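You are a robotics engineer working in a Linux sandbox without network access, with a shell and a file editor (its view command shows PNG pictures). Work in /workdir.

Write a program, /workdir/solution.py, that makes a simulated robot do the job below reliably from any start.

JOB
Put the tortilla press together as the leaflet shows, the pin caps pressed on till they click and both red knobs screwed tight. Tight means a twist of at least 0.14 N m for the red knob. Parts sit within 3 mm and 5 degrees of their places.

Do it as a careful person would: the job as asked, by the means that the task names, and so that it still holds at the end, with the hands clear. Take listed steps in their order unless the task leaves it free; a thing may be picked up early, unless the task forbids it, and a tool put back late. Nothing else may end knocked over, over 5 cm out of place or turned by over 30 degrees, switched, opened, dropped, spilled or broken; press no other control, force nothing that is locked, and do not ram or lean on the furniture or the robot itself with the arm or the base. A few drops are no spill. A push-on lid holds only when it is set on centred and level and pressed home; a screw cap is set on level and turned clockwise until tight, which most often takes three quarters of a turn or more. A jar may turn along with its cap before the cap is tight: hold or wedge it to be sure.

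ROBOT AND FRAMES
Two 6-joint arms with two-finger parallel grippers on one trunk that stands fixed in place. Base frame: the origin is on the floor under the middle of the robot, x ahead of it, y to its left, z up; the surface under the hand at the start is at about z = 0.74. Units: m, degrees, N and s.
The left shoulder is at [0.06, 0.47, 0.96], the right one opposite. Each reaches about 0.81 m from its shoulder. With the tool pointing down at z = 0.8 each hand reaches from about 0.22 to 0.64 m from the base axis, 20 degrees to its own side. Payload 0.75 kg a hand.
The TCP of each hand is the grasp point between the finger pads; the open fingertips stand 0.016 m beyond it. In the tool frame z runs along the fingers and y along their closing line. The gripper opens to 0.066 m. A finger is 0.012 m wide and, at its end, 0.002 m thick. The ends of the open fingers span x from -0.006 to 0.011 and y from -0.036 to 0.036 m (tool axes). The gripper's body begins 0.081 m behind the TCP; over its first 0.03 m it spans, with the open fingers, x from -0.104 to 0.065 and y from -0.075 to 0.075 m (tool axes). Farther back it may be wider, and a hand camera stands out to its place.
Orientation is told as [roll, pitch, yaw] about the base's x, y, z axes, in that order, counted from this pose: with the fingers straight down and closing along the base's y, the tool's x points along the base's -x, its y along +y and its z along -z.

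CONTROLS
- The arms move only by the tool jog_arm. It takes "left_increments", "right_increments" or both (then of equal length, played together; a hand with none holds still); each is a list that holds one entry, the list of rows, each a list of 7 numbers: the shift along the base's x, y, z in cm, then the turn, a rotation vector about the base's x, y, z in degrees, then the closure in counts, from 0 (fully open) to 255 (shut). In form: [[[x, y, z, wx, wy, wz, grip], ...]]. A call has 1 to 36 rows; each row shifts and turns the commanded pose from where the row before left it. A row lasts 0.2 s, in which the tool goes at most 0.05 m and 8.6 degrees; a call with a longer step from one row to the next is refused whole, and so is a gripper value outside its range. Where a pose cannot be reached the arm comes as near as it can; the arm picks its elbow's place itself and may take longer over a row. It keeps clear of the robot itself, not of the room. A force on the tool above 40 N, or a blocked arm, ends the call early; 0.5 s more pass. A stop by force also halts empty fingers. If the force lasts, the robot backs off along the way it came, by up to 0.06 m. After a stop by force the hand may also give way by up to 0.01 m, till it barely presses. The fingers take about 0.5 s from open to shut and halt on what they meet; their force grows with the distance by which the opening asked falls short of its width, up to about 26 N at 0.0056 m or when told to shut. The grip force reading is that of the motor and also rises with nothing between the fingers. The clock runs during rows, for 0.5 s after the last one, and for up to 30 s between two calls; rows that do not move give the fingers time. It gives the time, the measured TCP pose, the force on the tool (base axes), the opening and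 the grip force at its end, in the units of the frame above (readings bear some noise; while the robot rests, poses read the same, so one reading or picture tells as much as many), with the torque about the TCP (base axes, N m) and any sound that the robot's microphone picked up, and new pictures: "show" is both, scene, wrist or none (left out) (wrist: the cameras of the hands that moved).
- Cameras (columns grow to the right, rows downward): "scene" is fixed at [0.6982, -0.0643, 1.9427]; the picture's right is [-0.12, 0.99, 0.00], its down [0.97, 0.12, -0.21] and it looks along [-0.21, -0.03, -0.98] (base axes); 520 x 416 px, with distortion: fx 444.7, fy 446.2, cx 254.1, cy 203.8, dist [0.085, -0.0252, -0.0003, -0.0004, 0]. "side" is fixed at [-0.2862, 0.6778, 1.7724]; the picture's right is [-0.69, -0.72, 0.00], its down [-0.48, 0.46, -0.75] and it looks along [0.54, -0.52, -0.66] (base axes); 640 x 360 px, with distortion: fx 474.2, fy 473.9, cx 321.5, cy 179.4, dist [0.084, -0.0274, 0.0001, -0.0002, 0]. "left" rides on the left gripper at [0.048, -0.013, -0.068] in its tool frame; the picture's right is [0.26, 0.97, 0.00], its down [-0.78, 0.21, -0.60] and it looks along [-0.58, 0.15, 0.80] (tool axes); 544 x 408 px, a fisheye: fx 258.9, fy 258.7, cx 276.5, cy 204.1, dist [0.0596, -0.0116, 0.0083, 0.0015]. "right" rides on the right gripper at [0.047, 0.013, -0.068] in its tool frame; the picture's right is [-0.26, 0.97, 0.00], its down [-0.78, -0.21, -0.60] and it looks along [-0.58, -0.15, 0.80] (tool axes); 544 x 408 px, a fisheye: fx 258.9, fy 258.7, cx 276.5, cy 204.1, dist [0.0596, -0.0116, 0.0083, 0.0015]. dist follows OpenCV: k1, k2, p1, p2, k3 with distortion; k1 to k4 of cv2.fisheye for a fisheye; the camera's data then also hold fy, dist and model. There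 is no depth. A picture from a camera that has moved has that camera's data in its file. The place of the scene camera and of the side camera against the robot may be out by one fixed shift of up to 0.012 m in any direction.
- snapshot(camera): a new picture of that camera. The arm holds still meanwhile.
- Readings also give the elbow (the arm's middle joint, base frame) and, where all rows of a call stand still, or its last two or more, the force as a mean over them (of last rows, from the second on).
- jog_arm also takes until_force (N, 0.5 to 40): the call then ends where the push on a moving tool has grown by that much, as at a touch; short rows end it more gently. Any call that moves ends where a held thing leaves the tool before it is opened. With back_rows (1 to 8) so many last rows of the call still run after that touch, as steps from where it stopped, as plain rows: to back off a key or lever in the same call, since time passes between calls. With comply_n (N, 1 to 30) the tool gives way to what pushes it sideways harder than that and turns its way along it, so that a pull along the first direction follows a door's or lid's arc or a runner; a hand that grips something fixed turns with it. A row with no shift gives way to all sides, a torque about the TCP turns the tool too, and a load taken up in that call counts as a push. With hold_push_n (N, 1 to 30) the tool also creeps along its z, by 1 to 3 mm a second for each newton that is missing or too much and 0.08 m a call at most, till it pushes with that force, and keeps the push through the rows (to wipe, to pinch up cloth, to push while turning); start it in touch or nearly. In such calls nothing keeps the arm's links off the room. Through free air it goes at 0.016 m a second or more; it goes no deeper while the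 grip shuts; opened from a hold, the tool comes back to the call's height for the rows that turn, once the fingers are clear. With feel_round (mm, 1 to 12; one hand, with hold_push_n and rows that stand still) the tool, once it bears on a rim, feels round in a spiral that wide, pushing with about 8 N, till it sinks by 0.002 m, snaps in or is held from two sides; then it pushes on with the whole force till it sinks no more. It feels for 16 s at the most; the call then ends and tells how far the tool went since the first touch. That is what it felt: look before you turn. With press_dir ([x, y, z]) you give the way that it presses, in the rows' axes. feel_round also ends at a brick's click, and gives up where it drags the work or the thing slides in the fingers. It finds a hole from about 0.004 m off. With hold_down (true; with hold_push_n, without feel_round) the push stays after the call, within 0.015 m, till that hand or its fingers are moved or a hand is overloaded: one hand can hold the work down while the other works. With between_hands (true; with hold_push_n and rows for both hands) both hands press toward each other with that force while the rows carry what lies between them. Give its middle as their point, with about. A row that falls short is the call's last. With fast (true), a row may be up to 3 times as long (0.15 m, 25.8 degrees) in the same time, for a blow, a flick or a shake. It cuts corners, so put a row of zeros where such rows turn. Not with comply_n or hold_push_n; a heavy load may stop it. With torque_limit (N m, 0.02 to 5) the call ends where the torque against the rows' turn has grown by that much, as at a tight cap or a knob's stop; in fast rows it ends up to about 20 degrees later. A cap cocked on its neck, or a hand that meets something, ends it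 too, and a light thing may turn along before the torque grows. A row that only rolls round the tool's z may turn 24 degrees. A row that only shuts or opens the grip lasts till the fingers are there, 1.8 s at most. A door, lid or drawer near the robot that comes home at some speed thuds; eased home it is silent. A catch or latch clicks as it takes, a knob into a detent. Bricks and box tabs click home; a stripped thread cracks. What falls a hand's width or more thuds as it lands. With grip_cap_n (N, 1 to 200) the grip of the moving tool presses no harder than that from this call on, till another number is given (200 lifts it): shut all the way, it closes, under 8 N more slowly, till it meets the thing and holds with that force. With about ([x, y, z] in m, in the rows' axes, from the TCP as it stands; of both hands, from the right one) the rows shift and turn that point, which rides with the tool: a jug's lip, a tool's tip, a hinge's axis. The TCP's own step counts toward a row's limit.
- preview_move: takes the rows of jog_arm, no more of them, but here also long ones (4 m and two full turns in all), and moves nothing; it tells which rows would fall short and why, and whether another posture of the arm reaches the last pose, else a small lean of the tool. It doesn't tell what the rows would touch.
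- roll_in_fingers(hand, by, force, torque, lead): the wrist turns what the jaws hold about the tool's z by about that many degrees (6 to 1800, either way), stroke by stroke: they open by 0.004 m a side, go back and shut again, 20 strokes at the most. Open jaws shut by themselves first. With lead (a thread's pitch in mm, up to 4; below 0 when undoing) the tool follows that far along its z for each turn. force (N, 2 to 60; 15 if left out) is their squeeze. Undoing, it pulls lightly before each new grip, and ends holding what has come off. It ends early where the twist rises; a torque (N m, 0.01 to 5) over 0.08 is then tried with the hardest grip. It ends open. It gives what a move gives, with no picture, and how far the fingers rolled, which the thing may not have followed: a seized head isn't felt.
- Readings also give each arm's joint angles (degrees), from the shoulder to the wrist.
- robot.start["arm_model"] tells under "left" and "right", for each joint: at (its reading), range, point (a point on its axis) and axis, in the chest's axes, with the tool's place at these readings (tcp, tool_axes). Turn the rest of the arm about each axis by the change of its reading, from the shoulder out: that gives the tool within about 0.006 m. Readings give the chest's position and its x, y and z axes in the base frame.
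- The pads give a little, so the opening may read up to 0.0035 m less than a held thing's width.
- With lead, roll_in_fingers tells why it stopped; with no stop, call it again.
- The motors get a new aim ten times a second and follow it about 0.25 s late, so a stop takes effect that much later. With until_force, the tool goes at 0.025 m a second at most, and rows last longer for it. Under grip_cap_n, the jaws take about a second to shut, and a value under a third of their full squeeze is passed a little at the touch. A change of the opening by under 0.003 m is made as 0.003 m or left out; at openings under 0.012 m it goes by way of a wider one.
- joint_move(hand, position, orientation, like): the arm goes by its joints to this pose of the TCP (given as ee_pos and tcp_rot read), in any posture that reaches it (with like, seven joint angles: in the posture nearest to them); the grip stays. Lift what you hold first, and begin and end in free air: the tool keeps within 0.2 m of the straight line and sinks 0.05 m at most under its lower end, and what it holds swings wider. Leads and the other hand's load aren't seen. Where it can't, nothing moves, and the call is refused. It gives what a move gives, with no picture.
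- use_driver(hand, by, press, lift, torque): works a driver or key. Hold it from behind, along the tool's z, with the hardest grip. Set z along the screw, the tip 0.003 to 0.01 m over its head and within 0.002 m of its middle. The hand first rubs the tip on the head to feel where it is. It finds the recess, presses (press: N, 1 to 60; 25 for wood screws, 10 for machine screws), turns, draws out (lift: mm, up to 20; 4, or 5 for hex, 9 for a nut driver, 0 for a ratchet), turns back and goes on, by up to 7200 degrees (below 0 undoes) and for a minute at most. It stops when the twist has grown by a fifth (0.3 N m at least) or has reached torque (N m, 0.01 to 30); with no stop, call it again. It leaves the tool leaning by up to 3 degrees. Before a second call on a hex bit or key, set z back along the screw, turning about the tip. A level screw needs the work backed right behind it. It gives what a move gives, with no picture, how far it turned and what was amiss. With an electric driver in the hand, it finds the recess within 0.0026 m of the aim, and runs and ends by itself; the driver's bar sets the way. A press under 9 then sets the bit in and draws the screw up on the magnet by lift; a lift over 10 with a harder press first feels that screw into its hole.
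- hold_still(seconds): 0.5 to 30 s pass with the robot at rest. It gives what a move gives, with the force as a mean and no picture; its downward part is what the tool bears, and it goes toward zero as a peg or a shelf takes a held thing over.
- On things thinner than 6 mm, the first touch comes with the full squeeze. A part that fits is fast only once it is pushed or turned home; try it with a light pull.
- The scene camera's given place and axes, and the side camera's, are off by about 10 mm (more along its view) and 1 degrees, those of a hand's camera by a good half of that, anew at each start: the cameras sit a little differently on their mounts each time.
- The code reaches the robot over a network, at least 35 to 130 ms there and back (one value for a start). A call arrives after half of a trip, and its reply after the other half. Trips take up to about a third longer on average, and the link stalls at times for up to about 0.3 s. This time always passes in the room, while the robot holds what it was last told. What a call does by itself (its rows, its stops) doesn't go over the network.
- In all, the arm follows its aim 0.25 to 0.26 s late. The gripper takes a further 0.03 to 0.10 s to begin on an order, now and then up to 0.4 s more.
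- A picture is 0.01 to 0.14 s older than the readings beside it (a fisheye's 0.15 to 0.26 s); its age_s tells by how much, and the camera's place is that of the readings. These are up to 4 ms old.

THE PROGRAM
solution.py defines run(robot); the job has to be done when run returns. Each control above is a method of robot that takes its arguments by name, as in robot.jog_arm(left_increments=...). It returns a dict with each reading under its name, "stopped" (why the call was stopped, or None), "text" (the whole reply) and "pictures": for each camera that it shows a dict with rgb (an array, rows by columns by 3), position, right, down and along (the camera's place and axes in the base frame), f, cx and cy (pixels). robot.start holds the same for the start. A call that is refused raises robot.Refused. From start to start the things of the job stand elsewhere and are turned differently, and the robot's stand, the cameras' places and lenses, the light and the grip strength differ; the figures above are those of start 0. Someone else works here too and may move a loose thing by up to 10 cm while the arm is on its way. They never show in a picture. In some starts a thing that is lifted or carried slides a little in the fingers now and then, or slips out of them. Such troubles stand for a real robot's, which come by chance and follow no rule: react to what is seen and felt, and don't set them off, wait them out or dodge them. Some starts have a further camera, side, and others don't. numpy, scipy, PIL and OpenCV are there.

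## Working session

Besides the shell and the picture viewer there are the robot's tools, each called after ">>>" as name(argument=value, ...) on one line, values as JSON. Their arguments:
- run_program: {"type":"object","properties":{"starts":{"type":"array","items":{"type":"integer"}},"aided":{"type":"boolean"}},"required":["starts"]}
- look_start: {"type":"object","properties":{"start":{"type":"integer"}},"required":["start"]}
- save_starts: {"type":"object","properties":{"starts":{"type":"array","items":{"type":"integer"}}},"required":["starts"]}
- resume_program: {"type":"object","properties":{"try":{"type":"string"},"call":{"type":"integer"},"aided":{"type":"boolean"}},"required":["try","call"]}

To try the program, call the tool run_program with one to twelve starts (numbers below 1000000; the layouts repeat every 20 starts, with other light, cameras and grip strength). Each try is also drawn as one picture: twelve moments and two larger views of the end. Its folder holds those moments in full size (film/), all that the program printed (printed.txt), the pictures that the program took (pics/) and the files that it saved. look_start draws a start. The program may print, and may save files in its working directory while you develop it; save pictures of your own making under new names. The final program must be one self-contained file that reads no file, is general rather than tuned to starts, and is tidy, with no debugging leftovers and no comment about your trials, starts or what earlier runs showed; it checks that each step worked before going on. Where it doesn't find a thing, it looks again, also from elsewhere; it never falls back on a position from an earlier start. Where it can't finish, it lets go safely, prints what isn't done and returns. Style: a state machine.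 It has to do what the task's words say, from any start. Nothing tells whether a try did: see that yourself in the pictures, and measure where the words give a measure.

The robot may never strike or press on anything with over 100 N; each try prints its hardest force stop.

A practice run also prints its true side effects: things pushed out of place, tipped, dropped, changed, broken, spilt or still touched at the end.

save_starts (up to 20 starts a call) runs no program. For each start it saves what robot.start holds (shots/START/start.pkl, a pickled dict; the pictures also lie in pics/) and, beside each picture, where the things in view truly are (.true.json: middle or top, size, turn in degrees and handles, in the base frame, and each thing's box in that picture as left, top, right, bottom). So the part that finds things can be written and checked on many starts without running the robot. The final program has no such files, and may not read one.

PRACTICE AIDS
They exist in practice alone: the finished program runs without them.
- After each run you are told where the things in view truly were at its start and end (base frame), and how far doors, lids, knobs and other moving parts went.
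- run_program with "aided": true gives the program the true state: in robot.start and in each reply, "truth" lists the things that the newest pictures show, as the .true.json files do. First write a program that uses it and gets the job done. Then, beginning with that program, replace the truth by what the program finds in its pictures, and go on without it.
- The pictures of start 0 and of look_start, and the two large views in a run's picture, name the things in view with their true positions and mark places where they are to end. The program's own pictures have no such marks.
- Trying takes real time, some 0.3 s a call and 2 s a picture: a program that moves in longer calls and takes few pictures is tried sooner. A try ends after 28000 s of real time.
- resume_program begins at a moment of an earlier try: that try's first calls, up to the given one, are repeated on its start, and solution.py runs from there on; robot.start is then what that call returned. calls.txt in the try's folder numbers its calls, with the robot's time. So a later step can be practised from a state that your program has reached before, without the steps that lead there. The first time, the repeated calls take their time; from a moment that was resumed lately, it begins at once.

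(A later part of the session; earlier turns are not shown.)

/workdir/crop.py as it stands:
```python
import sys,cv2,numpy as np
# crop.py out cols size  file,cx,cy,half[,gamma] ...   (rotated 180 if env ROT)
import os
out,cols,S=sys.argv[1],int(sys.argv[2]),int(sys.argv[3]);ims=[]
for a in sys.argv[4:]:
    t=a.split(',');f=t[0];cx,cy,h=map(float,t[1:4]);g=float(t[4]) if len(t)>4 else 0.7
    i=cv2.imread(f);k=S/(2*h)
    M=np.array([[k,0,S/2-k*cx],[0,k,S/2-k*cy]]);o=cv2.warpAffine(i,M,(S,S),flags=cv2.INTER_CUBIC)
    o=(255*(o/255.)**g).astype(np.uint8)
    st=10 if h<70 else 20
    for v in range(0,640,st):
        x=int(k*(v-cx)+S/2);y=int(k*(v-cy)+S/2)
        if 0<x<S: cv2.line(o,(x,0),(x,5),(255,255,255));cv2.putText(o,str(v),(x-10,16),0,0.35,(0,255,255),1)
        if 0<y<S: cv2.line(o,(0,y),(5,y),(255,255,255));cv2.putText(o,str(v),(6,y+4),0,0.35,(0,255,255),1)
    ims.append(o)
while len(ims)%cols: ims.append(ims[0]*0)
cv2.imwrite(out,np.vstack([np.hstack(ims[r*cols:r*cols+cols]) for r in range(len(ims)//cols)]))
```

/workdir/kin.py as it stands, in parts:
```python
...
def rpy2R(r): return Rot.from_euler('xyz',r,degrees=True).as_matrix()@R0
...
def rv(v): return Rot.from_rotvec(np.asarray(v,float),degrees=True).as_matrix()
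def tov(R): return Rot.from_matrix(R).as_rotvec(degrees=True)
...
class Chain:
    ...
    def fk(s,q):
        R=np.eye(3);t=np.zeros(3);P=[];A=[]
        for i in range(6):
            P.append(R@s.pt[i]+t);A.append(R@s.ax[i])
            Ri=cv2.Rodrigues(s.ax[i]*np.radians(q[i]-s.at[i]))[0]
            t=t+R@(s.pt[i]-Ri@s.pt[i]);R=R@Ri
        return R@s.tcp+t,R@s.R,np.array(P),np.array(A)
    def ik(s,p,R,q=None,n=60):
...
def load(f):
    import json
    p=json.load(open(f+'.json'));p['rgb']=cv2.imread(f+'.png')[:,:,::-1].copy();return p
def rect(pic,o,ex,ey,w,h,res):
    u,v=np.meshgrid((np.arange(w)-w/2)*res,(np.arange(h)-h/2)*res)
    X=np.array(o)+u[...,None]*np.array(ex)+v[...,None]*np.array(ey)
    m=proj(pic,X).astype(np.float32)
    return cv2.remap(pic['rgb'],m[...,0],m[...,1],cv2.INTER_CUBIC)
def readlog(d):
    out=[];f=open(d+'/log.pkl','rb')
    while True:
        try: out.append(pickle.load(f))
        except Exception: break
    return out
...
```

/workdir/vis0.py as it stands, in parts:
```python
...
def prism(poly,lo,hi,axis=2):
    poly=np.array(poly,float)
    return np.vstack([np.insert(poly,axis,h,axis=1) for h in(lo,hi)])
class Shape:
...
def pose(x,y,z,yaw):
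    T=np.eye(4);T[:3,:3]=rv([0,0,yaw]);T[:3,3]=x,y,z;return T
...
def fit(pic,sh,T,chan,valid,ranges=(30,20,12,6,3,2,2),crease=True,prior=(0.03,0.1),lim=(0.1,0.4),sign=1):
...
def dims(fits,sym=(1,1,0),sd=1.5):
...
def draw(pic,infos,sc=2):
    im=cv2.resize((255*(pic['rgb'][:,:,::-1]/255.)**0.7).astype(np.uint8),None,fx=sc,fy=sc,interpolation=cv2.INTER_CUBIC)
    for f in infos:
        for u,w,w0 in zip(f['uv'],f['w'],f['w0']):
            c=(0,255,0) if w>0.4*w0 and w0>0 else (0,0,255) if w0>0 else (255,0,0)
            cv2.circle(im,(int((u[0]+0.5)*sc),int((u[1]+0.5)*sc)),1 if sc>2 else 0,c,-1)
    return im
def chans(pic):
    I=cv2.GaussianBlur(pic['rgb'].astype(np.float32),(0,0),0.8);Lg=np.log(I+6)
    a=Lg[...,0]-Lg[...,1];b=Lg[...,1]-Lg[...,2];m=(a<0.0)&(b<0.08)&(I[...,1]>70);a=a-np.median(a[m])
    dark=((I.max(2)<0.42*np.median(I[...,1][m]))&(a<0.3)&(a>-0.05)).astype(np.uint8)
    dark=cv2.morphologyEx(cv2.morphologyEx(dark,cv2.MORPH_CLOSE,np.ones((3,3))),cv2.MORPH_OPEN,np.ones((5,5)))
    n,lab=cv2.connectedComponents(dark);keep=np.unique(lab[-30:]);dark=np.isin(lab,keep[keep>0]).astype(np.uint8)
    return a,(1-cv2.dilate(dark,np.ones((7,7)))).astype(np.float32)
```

```bash
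cd /workdir; cat > t4.py <<'EOF'
from vis0 import *
from scipy.optimize import least_squares
import sys
np.set_printoptions(precision=2,suppress=True,linewidth=200)
out=pickle.load(open('/tmp/cal.pkl','rb'))
def camT(p):
    T=np.eye(4);T[:3,:3]=Rot.from_matrix(np.array([p['right'],p['down'],p['along']]).T).as_matrix();T[:3,3]=p['position'];return T
def H4(p,R):
    T=np.eye(4);T[:3,:3]=R;T[:3,3]=p;return T
def grav(p,R,P,A):
    pts=[(P[1]+P[2])/2,(P[2]+P[4])/2,P[4]+(p-P[4])*0.45];m=[0.8,0.8,1.0];first=[1,3,5]
    return np.array([sum(mm*np.cross(x-P[j],[0,0,-9.81])@A[j] for x,mm,f in zip(pts,m,first) if j<=f) for j in range(6)])
for st in(1,9,18):
  s0=readlog(f'runs/006_start{st}')[0][2]
  for side in('right','left'):
    C=Chain(s0['arm_model'][side]);O=[o for o in out if o['st']==st and o['side']==side];fke=[]
    for o in O:
        d=o['d'];p=np.array(d[side+'_ee_pos']);R=rpy2R(d[side+'_tcp_rot']);q=np.array(d[side+'_joint angles'])[[0,1,3,4,5,6]]
        f=C.fk(q);fke.append(np.r_[(f[0]-p)*1000,tov(f[1]@R.T)])
        o['q']=C.ik(p,R,q)[0];f=C.fk(o['q']);o['g']=grav(*f);o['mount']=np.linalg.inv(H4(p,R))@camT(o['pic'])
        o['rel']=np.linalg.inv(camT(o['pic']))@o['T'];o['L']=np.linalg.cholesky(np.linalg.inv(np.linalg.inv(o['f']['H']/1.0)+np.diag([3e-4]*3+[1e-3]*3)**2)).T
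    print(st,side,'fk err',np.abs(fke).max(0),'mount sd',np.std([o['mount'][:3,3] for o in O],0)*1000)
    def res(x,raw=False):
        r=[];Tb=pose(x[18]/1000,x[19]/1000,x[21]/1000,0)@O[0]['T0']@pose(0,0,0,x[20])
        for o in O:
            f=C.fk(o['q']+x[:6]+x[6:12]*o['g']);Tc=H4(f[0],f[1])@H4(x[12:15]/1000,rv(x[15:18]))@o['mount']
            Tp=camT(o['pic'])@np.linalg.inv(Tc)@Tb;e=np.r_[Tp[:3,3]-o['T'][:3,3],np.radians(tov(Tp[:3,:3]@o['T'][:3,:3].T))]
            r.append(e*([1000]*3+[57.3]*3) if raw else o['L']@e)
        if raw:return np.array(r)
        return np.r_[np.concatenate(r),x[:6]/5,x[6:12]/1,x[12:15]/6,x[15:18]/1,x[18:20]/0.4,x[20]/0.3,x[21]/0.3]
    S=least_squares(res,np.zeros(22),loss='soft_l1');x=S.x;r=res(x,True)
    print('  off',x[:6],'flex',x[6:12],'mount',x[12:18],'base',x[18:]);print('  med|res|',np.median(np.abs(r),0),'80%',np.percentile(np.abs(r),80,axis=0),'max',np.abs(r).max(0))
EOF
time python3 t4.py
```

```text
1 right fk err [0.5  0.35 0.77 0.09 0.11 0.1 ] mount sd [0.15 0.18 0.14]
  off [ 0.46  0.04 -0.41 -0.37 -0.78  2.13] flex [-0.   -0.01  0.1  -0.22 -0.3   0.  ] mount [-5.75 -0.17  6.51 -0.42  0.18  0.08] base [1.06 1.49 0.32 0.11]
  med|res| [0.23 0.2  0.35 0.09 0.2  0.11] 80% [0.35 0.5  0.65 0.25 0.28 0.19] max [10.05  1.04  2.32  0.99  0.77  0.8 ]
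1 left fk err [0.51 0.44 0.72 0.12 0.12 0.1 ] mount sd [0.28 0.46 0.21]
  off [ 1.42  0.42  0.51 -3.54 -0.78 -4.16] flex [-0.    0.01 -0.19 -0.14  0.01 -0.  ] mount [  7.24   3.2  -14.28  -0.51  -0.14   0.13] base [ 0.16 -0.16 -0.63  0.14]
  med|res| [0.14 0.25 0.31 0.1  0.06 0.08] 80% [0.56 0.82 0.51 0.17 0.14 0.17] max [1.34 4.29 1.86 2.02 0.37 0.19]
9 right fk err [0.54 0.73 0.55 0.1  0.12 0.1 ] mount sd [0.23 0.13 0.13]
  off [ 0.86  0.24  0.3  -2.56  0.53  2.22] flex [ 0.   -0.01 -0.08 -0.12  0.02  0.01] mount [-2.54 -0.13 -0.81 -0.07 -0.22  0.08] base [-2.55 -1.33 -0.04 -0.01]
  med|res| [0.35 0.13 0.21 0.08 0.11 0.05] 80% [0.61 0.34 0.44 0.19 0.19 0.14] max [ 9.08  1.1  10.91  0.55  2.43  0.23]
9 left fk err [0.69 0.46 0.54 0.08 0.1  0.1 ] mount sd [0.7  0.27 0.37]
  off [ 0.33 -0.21  0.14  0.58 -2.55 -1.95] flex [ 0.    0.    0.11  0.15 -0.12  0.  ] mount [ 1.95 -4.99 -4.36 -0.8  -0.49  0.07] base [ 1.18 -2.63 -0.91  0.05]
  med|res| [0.13 0.21 0.23 0.05 0.11 0.02] 80% [0.37 0.41 0.39 0.08 0.18 0.05] max [1.2  0.55 0.83 0.19 0.49 0.21]
18 right fk err [0.56 0.59 0.98 0.13 0.12 0.1 ] mount sd [0.25 0.21 0.16]
  off [ 0.68 -0.34  0.27 -1.68 -1.11  0.11] flex [-0.    0.02  0.02 -0.08  0.05 -0.  ] mount [  6.99  -5.69 -11.15   0.38   0.01   0.01] base [0.27 0.18 0.3  0.03]
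  med|res| [0.13 0.22 0.28 0.1  0.07 0.05] 80% [0.24 0.39 0.47 0.19 0.09 0.1 ] max [0.53 2.78 5.62 3.42 0.26 0.47]
18 left fk err [0.49 0.61 0.75 0.12 0.14 0.12] mount sd [0.48 0.44 0.31]
  off [ 0.25 -0.08 -0.29 -0.65  0.39  0.11] flex [ 0.    0.   -0.03  0.28 -0.05  0.  ] mount [-4.55  0.53  7.33  1.01 -0.59 -0.  ] base [ 0.4  -0.78  0.19  0.11]
  med|res| [0.26 0.13 0.27 0.1  0.12 0.03] 80% [0.37 0.27 0.38 0.18 0.17 0.06] max [0.47 0.99 0.52 0.32 0.36 0.17]
real	0m14.160s
user	0m14.170s
sys	0m0.131s
```

```bash
cd /workdir
cat > t5.py <<'EOF'
from kin import *
np.set_printoptions(precision=2,suppress=True,linewidth=200)
from PIL import Image,ImageDraw
def grav(p,R,P,A):
    pts=[(P[1]+P[2])/2,(P[2]+P[4])/2,P[4]+(p-P[4])*0.45];m=[0.8,0.8,1.0];first=[1,3,5]
    return np.array([sum(mm*np.cross(x-P[j],[0,0,-9.81])@A[j] for x,mm,f in zip(pts,m,first) if j<=f) for j in range(6)])
data=[]
for st in(1,9,18):
    L=readlog(f'runs/006_start{st}');s0=L[0][2];C={s:Chain(s0['arm_model'][s]) for s in('left','right')}
    prev={s:(C[s].at,C[s].at) for s in C}
    for k,l in enumerate(L[1:],1):
        side,pc,Rc=l[3];d=l[2];c=C[side]
        q=np.array(d[side+'_joint angles'])[[0,1,3,4,5,6]];p=np.array(d[side+'_ee_pos']);R=rpy2R(d[side+'_tcp_rot'])
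        q=c.ik(p,R,q)[0];qc=c.ik(pc,Rc,q)[0];f=c.fk(q)
        tau=np.cross(f[3],f[0]-f[2])@np.array(d[side+'_force'])+f[3]@np.array(d[side+'_wrist_torque'])
        data.append((st,side,k,q,qc,q-prev[side][0],qc-prev[side][1],grav(*f),tau));prev[side]=(q,qc)
        if st==1 and (k>=87 and k<137 or 44<k<55): print(k,'dcmd',data[-1][6],'dq',data[-1][5],'err',q-qc,'tau',tau)
pickle.dump(data,open('/tmp/fr.pkl','wb'))
EOF
python3 t5.py | sed 's/  */ /g' | head -48
```

```text
45 dcmd [ 15.23 9.75 5.91 11.59 -41.38 -54.67] dq [ 14.87 8.98 6.02 13.12 -40.42 -56.08] err [-0.72 -0.71 -0.33 1.84 1.54 -1.71] tau [ 0.28 -0.67 -0.62 0.06 -0.01 -0.06]
46 dcmd [ 0. 0. -0. -0. 0. 0.] dq [ 0.04 0.02 0.03 0.07 -0.14 -0.01] err [-0.68 -0.69 -0.3 1.91 1.4 -1.72] tau [-0.11 -0.88 -0.93 -0. -0.2 -0.02]
47 dcmd [-6.08 0.97 -1.15 3.6 1.48 -8.03] dq [-5.99 1.23 -0.83 3.42 1.55 -7.79] err [-0.59 -0.42 0.02 1.72 1.46 -1.47] tau [ 0.35 0.49 1.88 -0.15 0.9 -0.05]
48 dcmd [ 6.08 -0.97 1.15 -3.6 -1.48 8.03] dq [ 5.97 -0.15 0.55 -3.09 -1.32 7.55] err [-0.7 0.39 -0.58 2.24 1.62 -1.96] tau [-0.29 0.1 -1.33 0.05 -0.74 0.01]
49 dcmd [ 0. 0. -0. -0. 0. 0.] dq [ 0.03 -0.04 0.07 -0.13 -0.09 0.11] err [-0.67 0.35 -0.51 2.11 1.53 -1.85] tau [-0.39 -0.47 -1.62 0.02 -0.76 0.01]
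50 dcmd [ 6.22 -0.3 0.35 -4.06 -1.01 8.57] dq [ 6.11 -0.32 0.54 -3.81 -1.22 8.32] err [-0.78 0.33 -0.32 2.36 1.32 -2.1 ] tau [-0.29 -0.11 -1.46 0.01 -0.75 0.02]
51 dcmd [-6.21 0.3 -0.35 4.06 1.01 -8.57] dq [-6.08 0.13 -0.11 3.62 0.75 -8.28] err [-0.64 0.17 -0.09 1.92 1.07 -1.81] tau [-0.26 0.33 0.13 -0.13 -0.15 -0.01]
52 dcmd [ 0. 0. -0. -0. 0. 0.] dq [ 0.01 -0.02 0. -0.01 0.01 0.02] err [-0.63 0.15 -0.08 1.91 1.09 -1.79] tau [ 0.32 0.5 0.13 0.04 -0.18 -0.03]
53 dcmd [ 47.15 37.24 -58.12 -34.46 54.06 102.42] dq [ 47.97 36.66 -57.29 -36.74 52.32 103.54] err [ 0.19 -0.44 0.75 -0.37 -0.66 -0.66] tau [-0.61 0.86 1.86 0.16 1.25 0.04]
54 dcmd [-0. 0. -0. 0. 0. -0.] dq [-0.01 0.24 -0.48 0. 0.25 -0.01] err [ 0.18 -0.19 0.27 -0.37 -0.41 -0.67] tau [-0.64 0.22 1.71 0.03 1.46 0.02]
87 dcmd [-23.03 -14.74 36.4 7.25 -39.24 18.74] dq [-23.1 -13.84 36.6 7.33 -39.68 17.56] err [-0.4 0.51 0.8 1.41 -0.11 -1.57] tau [-0.4 -0.05 -1.82 -0.17 -1.09 -0.04]
88 dcmd [ 0. -0.21 -0.29 0. 0.5 -0.01] dq [-0.01 -0.17 0.1 0.09 -0.13 0.01] err [-0.41 0.55 1.19 1.5 -0.74 -1.55] tau [ 0.14 1.28 0.07 -0.02 -0.42 -0.03]
89 dcmd [ 0. -0.21 -0.29 0.01 0.5 -0.01] dq [ 0.04 -0.26 -0.03 -0.14 0.59 0.33] err [-0.37 0.49 1.45 1.35 -0.65 -1.22] tau [ 0.25 1.49 0.46 0.02 -0.25 -0.03]
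90 dcmd [ 0. -0.2 -0.3 0.01 0.5 -0.01] dq [ 0.02 -0.29 -0.09 0.04 0.38 -0.1 ] err [-0.35 0.41 1.66 1.38 -0.78 -1.31] tau [-0.35 1.76 0.97 -0.14 0.01 -0.05]
91 dcmd [-0. -0.2 -0.31 0. 0.5 -0.01] dq [-0.02 -0.11 -0.31 0. 0.52 -0.02] err [-0.37 0.49 1.66 1.38 -0.76 -1.31] tau [ 0.08 1.36 0.77 0.07 -0.01 0.03]
92 dcmd [-0. -0.19 -0.31 0. 0.51 -0.01] dq [ 0.03 -0.13 -0.59 -0.03 0.82 0.05] err [-0.34 0.56 1.38 1.35 -0.45 -1.26] tau [-0.18 1.33 0.77 -0.06 0.01 0.01]
93 dcmd [ 0. -0.19 -0.32 0. 0.51 -0.01] dq [-0.01 -0.18 -0.22 -0. 0.4 -0. ] err [-0.35 0.57 1.48 1.35 -0.56 -1.25] tau [-0.16 1.85 1.17 -0.09 0.12 -0.03]
94 dcmd [ 0. -0.18 -0.32 0. 0.51 -0.01] dq [ 0.01 -0.2 -0.33 -0.01 0.53 0.02] err [-0.34 0.56 1.48 1.33 -0.54 -1.22] tau [-0.38 1.77 1.15 -0.15 0.1 -0.03]
95 dcmd [-0. 0.18 0.32 -0. -0.51 0.01] dq [ 0. -0.02 -0.02 -0. -0.06 -0. ] err [-0.34 0.35 1.14 1.33 -0.09 -1.23] tau [-0.1 0.66 -0.16 -0.07 -0.21 -0.04]
96 dcmd [-0. 0.19 0.32 -0. -0.51 0.01] dq [-0.06 0.01 -0.02 0.18 -0.58 -0.19] err [-0.4 0.17 0.8 1.51 -0.17 -1.43] tau [-0.39 0.27 -0.88 -0.18 -0.57 -0.08]
97 dcmd [ 0. 0.19 0.31 -0. -0.51 0.01] dq [ 0.01 -0.05 0.4 0. -0.66 -0. ] err [-0.39 -0.07 0.89 1.52 -0.32 -1.44] tau [-0.04 -0.32 -1.52 0. -0.8 0.03]
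98 dcmd [-0. 0.2 0.31 -0. -0.5 0.01] dq [ 0.02 0.01 0.27 -0.01 -0.48 0.02] err [-0.38 -0.27 0.85 1.52 -0.3 -1.43] tau [ 0.02 -0.28 -0.97 -0.05 -0.45 -0.05]
99 dcmd [-0. 0.2 0.3 -0.01 -0.5 0.01] dq [ 0.03 -0.02 0.19 -0.07 -0.37 0.16] err [-0.35 -0.49 0.75 1.45 -0.17 -1.27] tau [-0.14 -0.51 -1.17 -0.04 -0.52 -0.02]
100 dcmd [ 0. 0.21 0.29 -0.01 -0.5 0.01] dq [-0.01 0.01 0.51 0.01 -0.62 -0.02] err [-0.35 -0.68 0.96 1.47 -0.28 -1.3 ] tau [ 0.18 -0.71 -1.09 0.01 -0.42 -0.01]
101 dcmd [ 0. 0.21 0.29 -0.01 -0.5 0.01] dq [ 0.01 -0.01 0.22 -0. -0.52 0. ] err [-0.34 -0.9 0.89 1.47 -0.3 -1.31] tau [-0.08 -0.77 -1.01 -0.05 -0.33 -0.02]
102 dcmd [-0. 0.22 0.28 -0.01 -0.5 0.01] dq [ 0. 0.12 0.24 0.01 -0.46 -0.01] err [-0.34 -1. 0.85 1.49 -0.26 -1.32] tau [ 0.47 -0.63 -0.61 0.07 -0.11 -0.02]
103 dcmd [-0. 0.22 0.28 -0.01 -0.5 0.01] dq [ 0.01 0.32 0.17 0. -0.49 0. ] err [-0.33 -0.9 0.75 1.49 -0.25 -1.33] tau [ 0.28 -0.79 -0.55 0.04 -0.04 -0.01]
104 dcmd [-0. 0.23 0.27 -0.01 -0.5 0.01] dq [-0.01 0.05 0.44 0.01 -0.49 -0.02] err [-0.34 -1.08 0.91 1.51 -0.25 -1.36] tau [-0.22 -0.84 -0.7 -0.11 -0.12 -0.03]
105 dcmd [-0. 0.23 0.27 -0.01 -0.49 0.01] dq [ 0.02 0.44 0.04 -0. -0.38 0.01] err [-0.33 -0.87 0.69 1.52 -0.13 -1.36] tau [ 0.02 -0.83 -0.5 -0.03 0.01 -0.03]
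106 dcmd [ 0. 0.23 0.26 -0.01 -0.49 0.01] dq [-0.04 0.01 0.57 0.04 -0.78 -0.07] err [-0.36 -1.09 0.99 1.56 -0.41 -1.43] tau [-0.26 -0.71 -0.88 -0.09 -0.28 -0.03]
107 dcmd [ 0. -0.23 -0.26 0.01 0.49 -0.01] dq [-0.01 0.03 -0.01 0.01 0.08 -0.01] err [-0.37 -0.83 1.24 1.56 -0.82 -1.44] tau [ 0.07 -0.24 0.47 -0.01 0.27 -0.03]
108 dcmd [-0. -0.23 -0.27 0.01 0.49 -0.01] dq [ 0.04 0.02 -0.07 -0.03 0.65 0.06] err [-0.33 -0.58 1.44 1.53 -0.67 -1.36] tau [-0.11 0.18 0.59 -0.06 0.22 -0.03]
109 dcmd [-0. -0.23 -0.27 0.01 0.5 -0.01] dq [-0.01 -0.02 -0.14 0. 0.66 -0. ] err [-0.34 -0.38 1.57 1.52 -0.5 -1.36] tau [-0.48 0.84 1.4 -0.15 0.58 -0.04]
110 dcmd [ 0. -0.22 -0.28 0.01 0.5 -0.01] dq [-0.01 -0.01 -0.2 0. 0.31 -0.01] err [-0.35 -0.17 1.65 1.52 -0.69 -1.36] tau [-0.19 0.9 1.25 -0.07 0.47 -0.01]
111 dcmd [ 0. -0.22 -0.28 0.01 0.5 -0.01] dq [ 0.02 0. -0.23 -0.01 0.43 0.03] err [-0.34 0.05 1.7 1.5 -0.76 -1.32] tau [ 0.35 0.58 0.81 0.07 0.25 -0.01]
112 dcmd [-0.28 0.37 -0.57 0.18 0.2 -0.39] dq [-0.12 0.01 -0.7 0.12 0.3 -0.29] err [-0.18 -0.31 1.57 1.45 -0.66 -1.22] tau [ 0.45 0.62 1.09 0.05 0.43 -0.03]
113 dcmd [-0.28 0.37 -0.58 0.17 0.21 -0.38] dq [-0.44 0.01 -0.38 0.27 0.08 -0.6 ] err [-0.34 -0.67 1.77 1.54 -0.79 -1.44] tau [ 0.18 0.19 1.25 -0.03 0.65 -0.04]
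114 dcmd [-0.28 0.37 -0.58 0.17 0.21 -0.38] dq [-0.08 0.16 -0.55 0.05 0.09 -0.11] err [-0.14 -0.89 1.8 1.42 -0.91 -1.17] tau [ 0.52 0.1 1.52 0.04 0.87 -0.06]
115 dcmd [-0.28 0.38 -0.59 0.17 0.22 -0.37] dq [-0.41 0.48 -0.81 0.18 0.34 -0.41] err [-0.28 -0.79 1.59 1.43 -0.79 -1.21] tau [-0.02 0.21 1.48 -0.09 0.83 -0.05]
116 dcmd [-0.27 0.38 -0.6 0.17 0.22 -0.37] dq [-0.27 0.17 -0.36 0.3 0.21 -0.46] err [-0.27 -1. 1.82 1.57 -0.8 -1.3 ] tau [ 0.13 0.05 1.51 -0.05 0.88 -0.05]
117 dcmd [-0.27 0.38 -0.61 0.16 0.22 -0.36] dq [-0.2 0.33 -0.58 0.11 0.26 -0.26] err [-0.2 -1.05 1.85 1.52 -0.77 -1.2 ] tau [ 0.12 0.58 1.85 -0.05 0.96 -0.05]
118 dcmd [-0.27 0.39 -0.61 0.16 0.23 -0.36] dq [-0.31 0.38 -0.72 0.09 0.35 -0.43] err [-0.24 -1.05 1.74 1.45 -0.65 -1.27] tau [ 0. 0.31 1.72 -0.06 0.96 -0.02]
119 dcmd [ 0.27 -0.39 0.61 -0.16 -0.23 0.36] dq [-0.05 0.01 -0.03 0.17 0.03 -0.17] err [-0.56 -0.66 1.09 1.79 -0.39 -1.8 ] tau [-0.65 -0.32 0.1 -0.18 0.09 0. ]
120 dcmd [ 0.27 -0.38 0.61 -0.16 -0.22 0.36] dq [ 0.32 0.04 0.19 -0.17 -0.04 0.6 ] err [-0.51 -0.24 0.68 1.78 -0.2 -1.57] tau [-0. -0.06 -0.73 0.06 -0.41 0.06]
121 dcmd [ 0.27 -0.38 0.6 -0.17 -0.22 0.37] dq [ 0.26 -0.03 0.59 -0.16 -0.17 0.35] err [-0.52 0.1 0.67 1.78 -0.15 -1.58] tau [ 0.03 -0.61 -1.7 0.08 -0.84 0.04]
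122 dcmd [ 0.28 -0.38 0.59 -0.17 -0.22 0.37] dq [ 0.23 -0.05 0.62 -0.13 -0.18 0.3 ] err [-0.57 0.43 0.7 1.82 -0.11 -1.66] tau [-0.45 0.13 -1.68 -0.06 -1.05 0.03]
123 dcmd [ 0.28 -0.37 0.58 -0.17 -0.21 0.38] dq [ 0.3 -0.35 0.64 -0.17 -0.2 0.4 ] err [-0.54 0.46 0.76 1.82 -0.11 -1.63] tau [ 0.09 0.3 -1.62 0.08 -1.04 0.02]
124 dcmd [ 0.28 -0.37 0.58 -0.17 -0.21 0.38] dq [ 0.25 -0.25 0.56 -0.14 -0.31 0.33] err [-0.57 0.58 0.74 1.85 -0.21 -1.69] tau [ 0.05 -0.1 -1.84 0.09 -1.09 0.05]
```

```bash
cd /workdir
cat > t6.py <<'EOF'
from vis0 import *
import json
np.set_printoptions(precision=2,suppress=True,linewidth=200)
def slab(prof,w,b):
    prof=np.array(prof,float);c=prof.mean(0);n=len(prof);ins=[]
    for i in range(n):
        e1=prof[i]-prof[i-1];e2=prof[(i+1)%n]-prof[i];N=np.array([[-e[1],e[0]]/np.linalg.norm(e) for e in(e1,e2)]);N*=np.sign(N@(c-prof[i]))[:,None]
        ins.append(prof[i]+np.linalg.solve(N,[b,b]))
    return np.vstack([prism(prof,b-w,w-b,1),prism(ins,-w,w,1)]) if b else prism(prof,-w,w,1)
def rc(a,z0,z1,c0=0,c1=0):
    P=[(-a,z0),(a,z0)] if not c0 else [(-a,z0+c0),(c0-a,z0),(a-c0,z0),(a,z0+c0)]
    return P+([(a,z1),(-a,z1)] if not c1 else [(a,z1-c1),(a-c1,z1),(c1-a,z1),(-a,z1-c1)])
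def upright(H): return Shape([slab(rc(15,0,10),10,1),slab(rc(15,10,34),6,1),slab(rc(15,34,H,0,7),10,1)],1.5)
def lever(): return Shape([slab(rc(140.5,0,26,5,5),15,1)],3)
def plate():
    c=8;return Shape([prism([(-85+c,-85),(85-c,-85),(85,c-85),(85,85-c),(85-c,85),(c-85,85),(-85,85-c),(-85,c-85)],0,14)-[20,0,0],slab(rc(105,14,46,0,6),15,1)],3)
if __name__=='__main__':
  D='runs/004_start20/pics/';ims=[]
  def go(sh,T0,names,sym,rng=(25,15,8,4,3,2,2)):
    F=[]
    for n in names:
        p=load(D+n);ch,va=chans(p);T,f=fit(p,sh,T0,ch,va,ranges=rng);F.append(f);f['T']=T;f['pic']=p
        q=((np.abs(f['res'])<0.7)&(f['w0']>0.3)).sum()/max(1,(f['w0']>0.3).sum());print(n,round(q,2),(T[:3,3]-T0[:3,3])*1000,tov(T[:3,:3]@T0[:3,:3].T))
        c=f['uv'].mean(0);h=max(40,np.ptp(f['uv'],axis=0).max()*0.6);im=draw(p,[f],4);k=400/(8*h)
        ims.append(cv2.warpAffine(im,np.array([[k,0,200-k*4*c[0]],[0,k,200-k*4*c[1]]]),(400,400),flags=cv2.INTER_AREA))
    dims(F,sym);return F
  R={}
  R['s']=go(upright(82),pose(0.493,-0.304,0.74,132),['005_right','012_right','018_right','024_right'],(1,1,0))
  R['t']=go(upright(110),pose(0.428,0.173,0.74,143.5),['091_left','097_left'],(1,1,0))
  R['l']=go(lever(),pose(0.6835,0.3115,0.74,-115),['109_left','115_left','121_left','126_left'],(1,1,0))
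  R['p']=go(plate(),pose(0.685,-0.444,0.74,-151),['018_right','048_right','054_right','060_right','030_right'],(0,1,0))
  pickle.dump(R,open('/tmp/parts.pkl','wb'))
  cv2.imwrite('v/a.png',np.vstack([np.hstack(ims[r*5:r*5+5]) for r in range(3)]))
EOF
python3 t6.py
```

```text
005_right 0.64 [11.06 -1.14  0.13] [ 0.18 -2.26 -3.  ]
012_right 0.69 [-1.13 -2.96 -4.4 ] [1.06 0.16 1.13]
018_right 0.78 [ 7.22  0.72 -4.4 ] [ 1.14 -1.96  0.96]
024_right 0.75 [ 9.05  3.   -3.14] [ 1.01 -2.38 -0.01]
n 0.00 0.00 -1.00 d -34.0 -> -34.29 +-0.88 cnt 13
n 0.00 0.00 -1.00 d 0.0 -> -0.12 +-0.94 cnt 51
n 0.00 0.00 1.00 d 10.0 -> 10.01 +-0.74 cnt 30
n 0.00 0.00 1.00 d 82.0 -> 81.82 +-0.89 cnt 31
n 0.00 0.71 -0.71 d -17.7 -> -17.53 +-0.56 cnt 39
n 0.00 0.71 -0.71 d -3.5 -> -3.30 +-0.59 cnt 23
n 0.00 0.71 -0.71 d 6.4 -> 6.58 +-0.69 cnt 57
n 0.00 0.71 0.71 d 13.4 -> 13.41 +-0.51 cnt 41
n 0.00 0.71 0.71 d 64.3 -> 64.27 +-0.70 cnt 39
n 0.00 1.00 0.00 d 6.0 -> 5.86 +-0.25 cnt 40
n 0.00 1.00 0.00 d 10.0 -> 9.91 +-0.18 cnt 235
n 0.50 0.71 0.50 d 51.4 -> 51.48 +-0.58 cnt 39
n 0.71 0.00 0.71 d 63.6 -> 63.67 +-0.70 cnt 64
n 0.71 0.71 0.00 d 14.1 -> 14.11 +-0.27 cnt 76
n 0.71 0.71 0.00 d 17.0 -> 17.00 +-0.29 cnt 242
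n 1.00 0.00 0.00 d 15.0 -> 14.94 +-0.26 cnt 269
091_left 0.63 [-6.3  -6.89  0.06] [ 0.5  -2.29 -2.78]
097_left 0.58 [ 13.68 -12.51   5.28] [ 0.33 -3.3  -2.2 ]
n 0.00 0.00 -1.00 d 0.0 -> 0.14 +-1.09 cnt 10
n 0.00 0.00 1.00 d 10.0 -> 10.27 +-0.86 cnt 13
n 0.00 0.00 1.00 d 110.0 -> 109.89 +-0.96 cnt 18
n 0.00 0.71 -0.71 d -3.5 -> -3.67 +-0.77 cnt 11
n 0.00 0.71 -0.71 d 6.4 -> 6.76 +-0.82 cnt 10
n 0.00 0.71 0.71 d 13.4 -> 13.68 +-0.61 cnt 29
n 0.00 0.71 0.71 d 84.1 -> 84.11 +-0.74 cnt 19
n 0.00 1.00 0.00 d 6.0 -> 6.11 +-0.36 cnt 18
n 0.00 1.00 0.00 d 10.0 -> 9.78 +-0.20 cnt 147
n 0.50 0.71 0.50 d 65.4 -> 65.42 +-0.59 cnt 29
n 0.71 0.00 0.71 d 83.4 -> 83.45 +-0.73 cnt 41
n 0.71 0.71 0.00 d 14.1 -> 14.33 +-0.40 cnt 29
n 0.71 0.71 0.00 d 17.0 -> 17.14 +-0.30 cnt 186
n 1.00 0.00 0.00 d 15.0 -> 14.72 +-0.26 cnt 139
109_left 0.78 [-8.18 -2.18 -4.22] [ 2.08 -3.36 -1.41]
115_left 0.71 [-0.36 -6.54  5.52] [ 2.39 -1.06 -1.57]
121_left 0.88 [-10.93   0.12  -6.74] [ 3.14  0.9  -1.33]
126_left 0.82 [-2.04  3.13 -1.67] [ 3.16 -1.16 -0.45]
n 0.00 0.00 -1.00 d 0.0 -> -0.04 +-1.29 cnt 48
n 0.00 0.00 1.00 d 26.0 -> 25.91 +-0.84 cnt 199
n 0.00 0.71 -0.71 d 9.9 -> 10.17 +-0.69 cnt 223
n 0.00 0.71 0.71 d 28.3 -> 28.62 +-0.61 cnt 353
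n 0.00 1.00 0.00 d 15.0 -> 14.64 +-0.33 cnt 360
n 0.50 0.71 -0.50 d 77.6 -> 77.46 +-0.87 cnt 7
n 0.50 0.71 0.50 d 90.6 -> 90.53 +-0.77 cnt 5
n 0.71 0.00 0.71 d 114.2 -> 114.19 +-0.84 cnt 38
n 0.71 0.71 0.00 d 109.2 -> 108.98 +-0.76 cnt 21
n 1.00 0.00 0.00 d 140.5 -> 140.78 +-0.97 cnt 28
018_right 0.85 [9.38 2.86 0.3 ] [ 1.08 -2.05  0.54]
048_right 0.78 [12.29 -0.96 -0.81] [-0.25 -2.57  0.65]
054_right 0.75 [ 1.64 -2.89  1.19] [ 0.35 -1.3   1.08]
060_right 0.75 [11.26 -2.7   4.67] [-0.17 -2.75  0.72]
030_right 0.66 [0.59 2.75 0.85] [ 1.89 -0.74  0.69]
n -1.00 0.00 0.00 d 105.0 -> 105.16 +-1.04 cnt 59
n -0.71 0.71 0.00 d 128.7 -> 128.79 +-1.02 cnt 12
n 0.00 0.00 -1.00 d -14.0 -> -14.36 +-1.00 cnt 10
n 0.00 0.00 -1.00 d 0.0 -> -0.03 +-0.78 cnt 141
n 0.00 0.00 1.00 d 14.0 -> 13.93 +-0.69 cnt 262
n 0.00 0.00 1.00 d 46.0 -> 45.84 +-0.69 cnt 86
n 0.00 0.71 -0.71 d 0.0 -> -0.20 +-0.57 cnt 33
n 0.00 0.71 0.71 d 42.4 -> 42.27 +-0.49 cnt 161
n 0.00 1.00 0.00 d 15.0 -> 14.96 +-0.19 cnt 125
n 0.00 1.00 0.00 d 85.0 -> 84.90 +-0.57 cnt 269
n 0.50 0.71 0.50 d 82.4 -> 82.28 +-0.57 cnt 14
n 0.71 0.00 0.71 d 102.5 -> 102.39 +-0.78 cnt 16
n 0.71 0.71 0.00 d 84.1 -> 84.11 +-0.61 cnt 39
n 0.71 0.71 0.00 d 100.4 -> 100.67 +-0.74 cnt 23
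n 1.00 0.00 0.00 d 65.0 -> 65.10 +-0.71 cnt 65
n 1.00 0.00 0.00 d 105.0 -> 104.95 +-0.79 cnt 44
```

View /workdir/v/a.png

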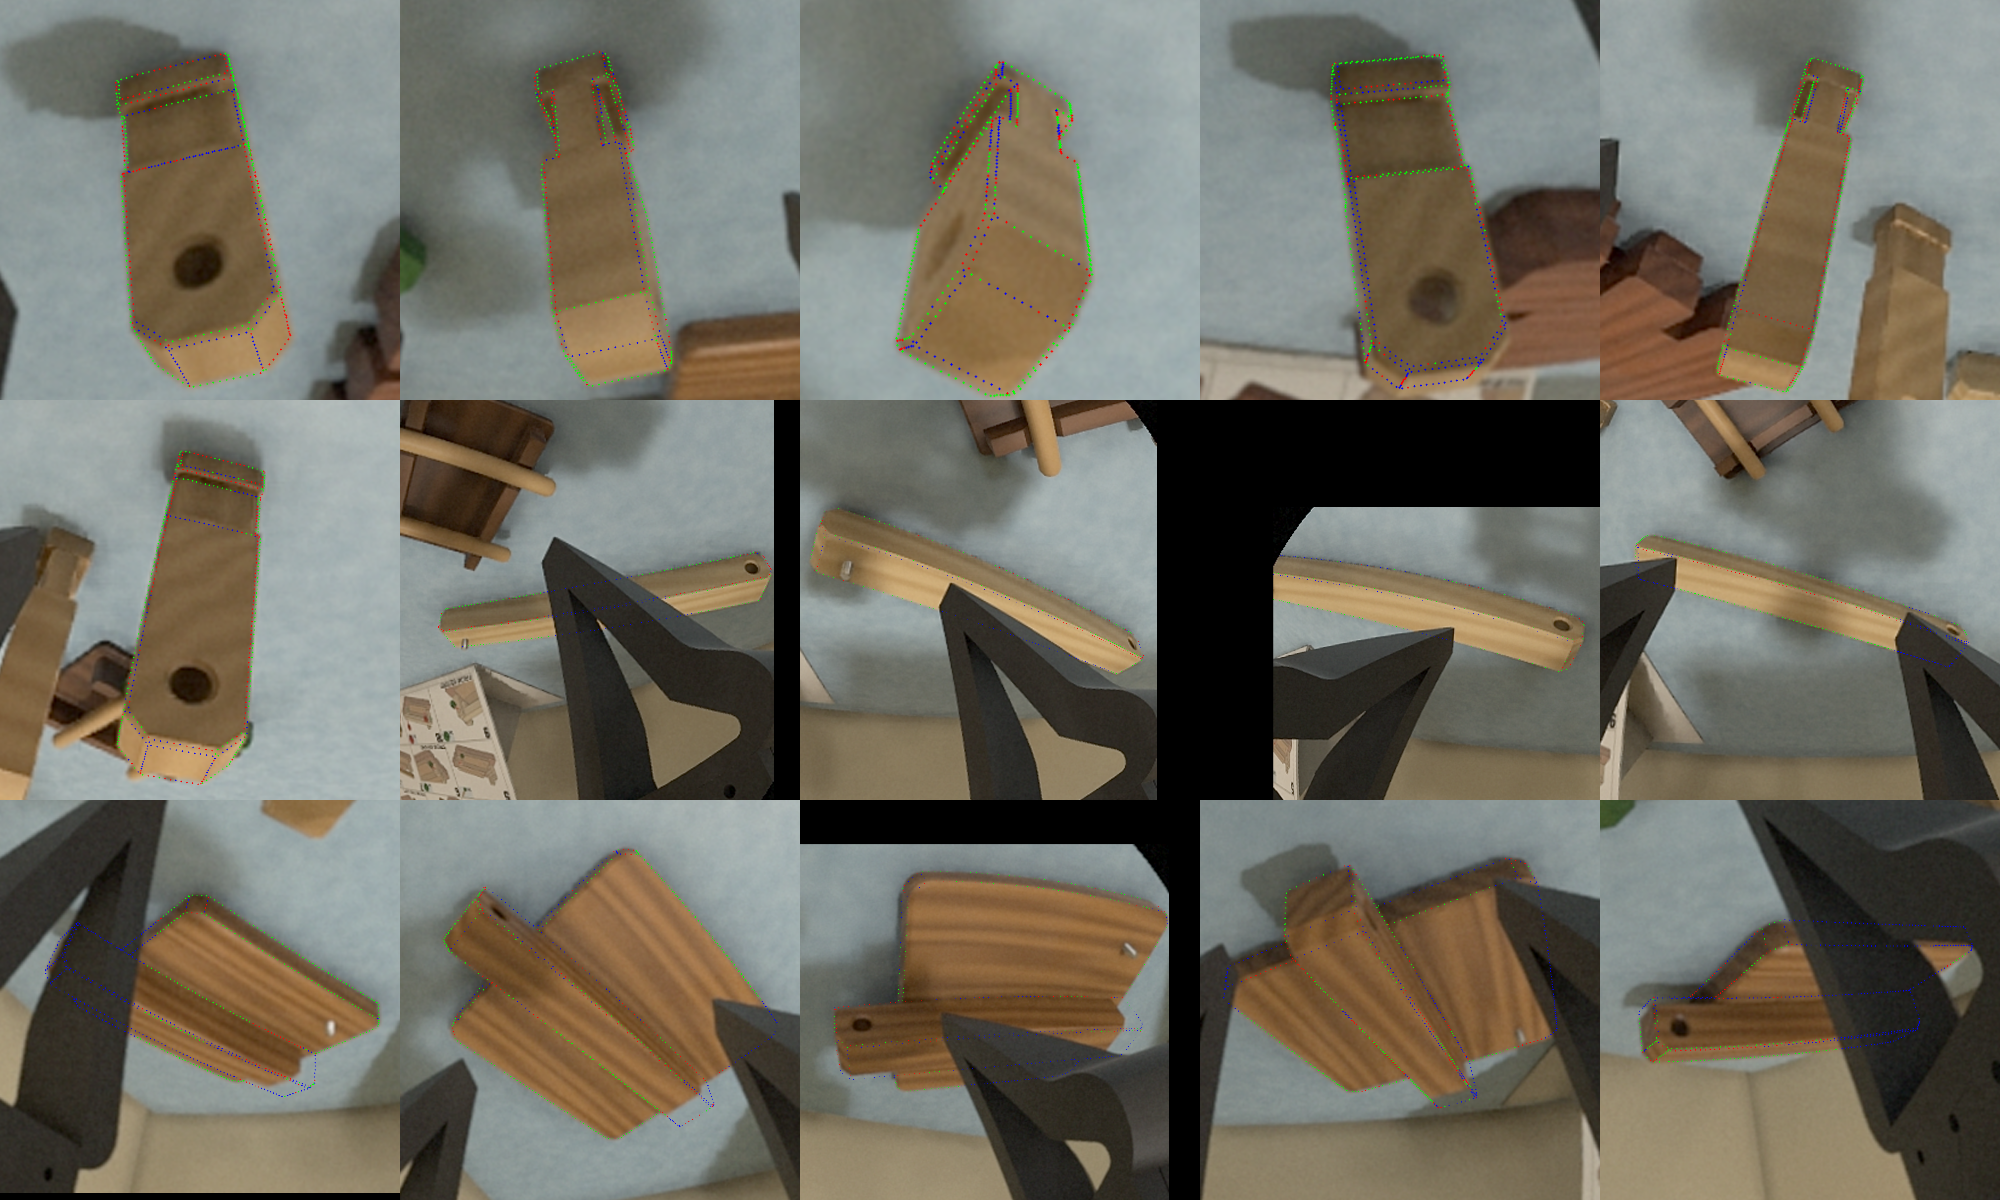

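```bash
cd /workdir; cat > t7.py <<'EOF'
from vis0 import *
R=pickle.load(open('/tmp/parts.pkl','rb'))
def face(f,o,ax,half,S=380):
    T=f['T'];cam=T[:3,:3].T@(np.array(f['pic']['position'])-T[:3,3]);o=np.array(o,float)
    if ax=='y': o[1]=abs(o[1])*np.sign(cam[1]);ex,ey=np.array([1,0,0]),np.array([0,0,-1])
    elif ax=='Y': ex,ey=np.array([1,0,0]),np.array([0,0,-1])
    else: ex,ey=np.array([1,0,0]),np.array([0,-1,0])
    res=2*half/S;im=rect(f['pic'],T[:3,:3]@o/1000+T[:3,3],T[:3,:3]@ex,T[:3,:3]@ey,S,S,res/1000)
    im=(255*(im[:,:,::-1]/255.)**0.65).astype(np.uint8).copy();st=5 if half<25 else 10
    for v in range(-200,200,st):
        x=int((v-o@ex)/res+S/2);y=int((-v-o@ey)/res+S/2)
        if 0<x<S: im[::6,x]=255;cv2.putText(im,str(v),(x-8,12),0,0.35,(255,0,0),1)
        if 0<y<S: im[y,::6]=255;cv2.putText(im,str(v),(0,y+4),0,0.35,(255,0,0),1)
    return im
I=[face(R['s'][0],(0,10,64),'y',20),face(R['t'][1],(0,10,92),'y',20),face(R['l'][2],(-126,15,13),'y',20),face(R['l'][2],(126,15,13),'y',20),face(R['l'][1],(126,0,26),'Y',20),
face(R['l'][1],(126,0,26),'z',20),face(R['p'][2],(88,15,30),'y',22),face(R['p'][4],(88,15,30),'y',22),face(R['p'][2],(-88,15,30),'y',24),face(R['p'][2],(-80,-60,14),'z',30)]
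cv2.imwrite('v/a.png',np.vstack([np.hstack(I[:5]),np.hstack(I[5:])]))
EOF
python3 t7.py
```

```text
(no output)
```

View /workdir/v/a.png

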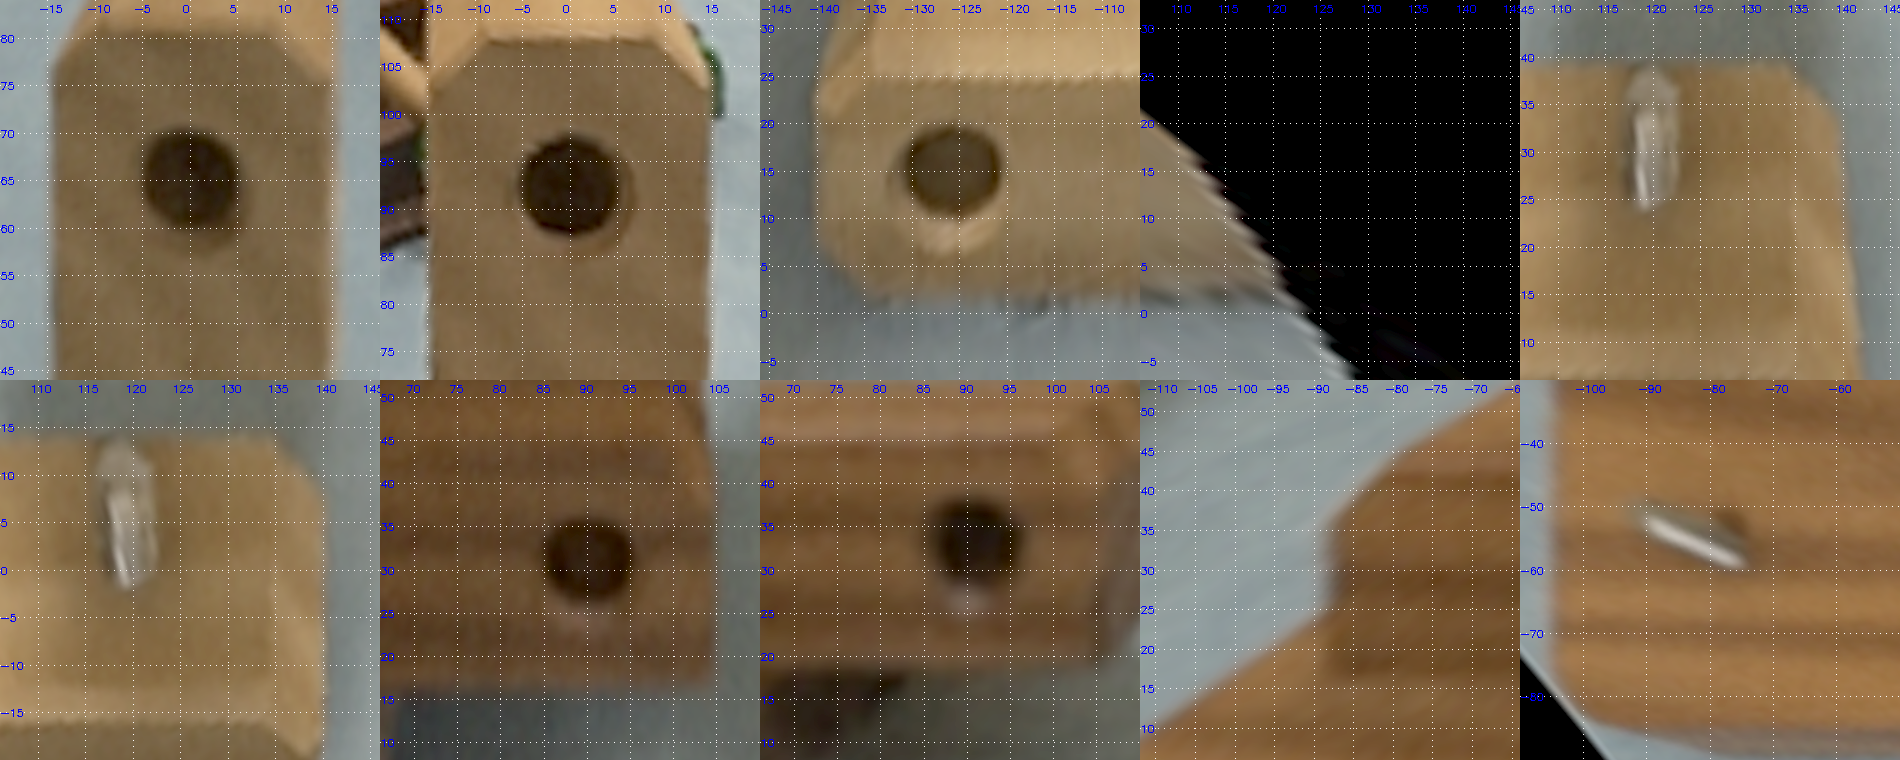

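```bash
cd /workdir
D=runs/004_start20/pics; python3 crop.py v/a.png 4 420 $D/103_left.png,240,80,35 $D/109_left.png,225,78,35 $D/109_left.png,340,115,35 $D/103_left.png,272,135,95,0.5 $D/042_right.png,288,70,45 $D/030_right.png,272,163,35 $D/042_right.png,260,173,45 $D/109_left.png,285,110,95,0.5
```

```text
(no output)
```

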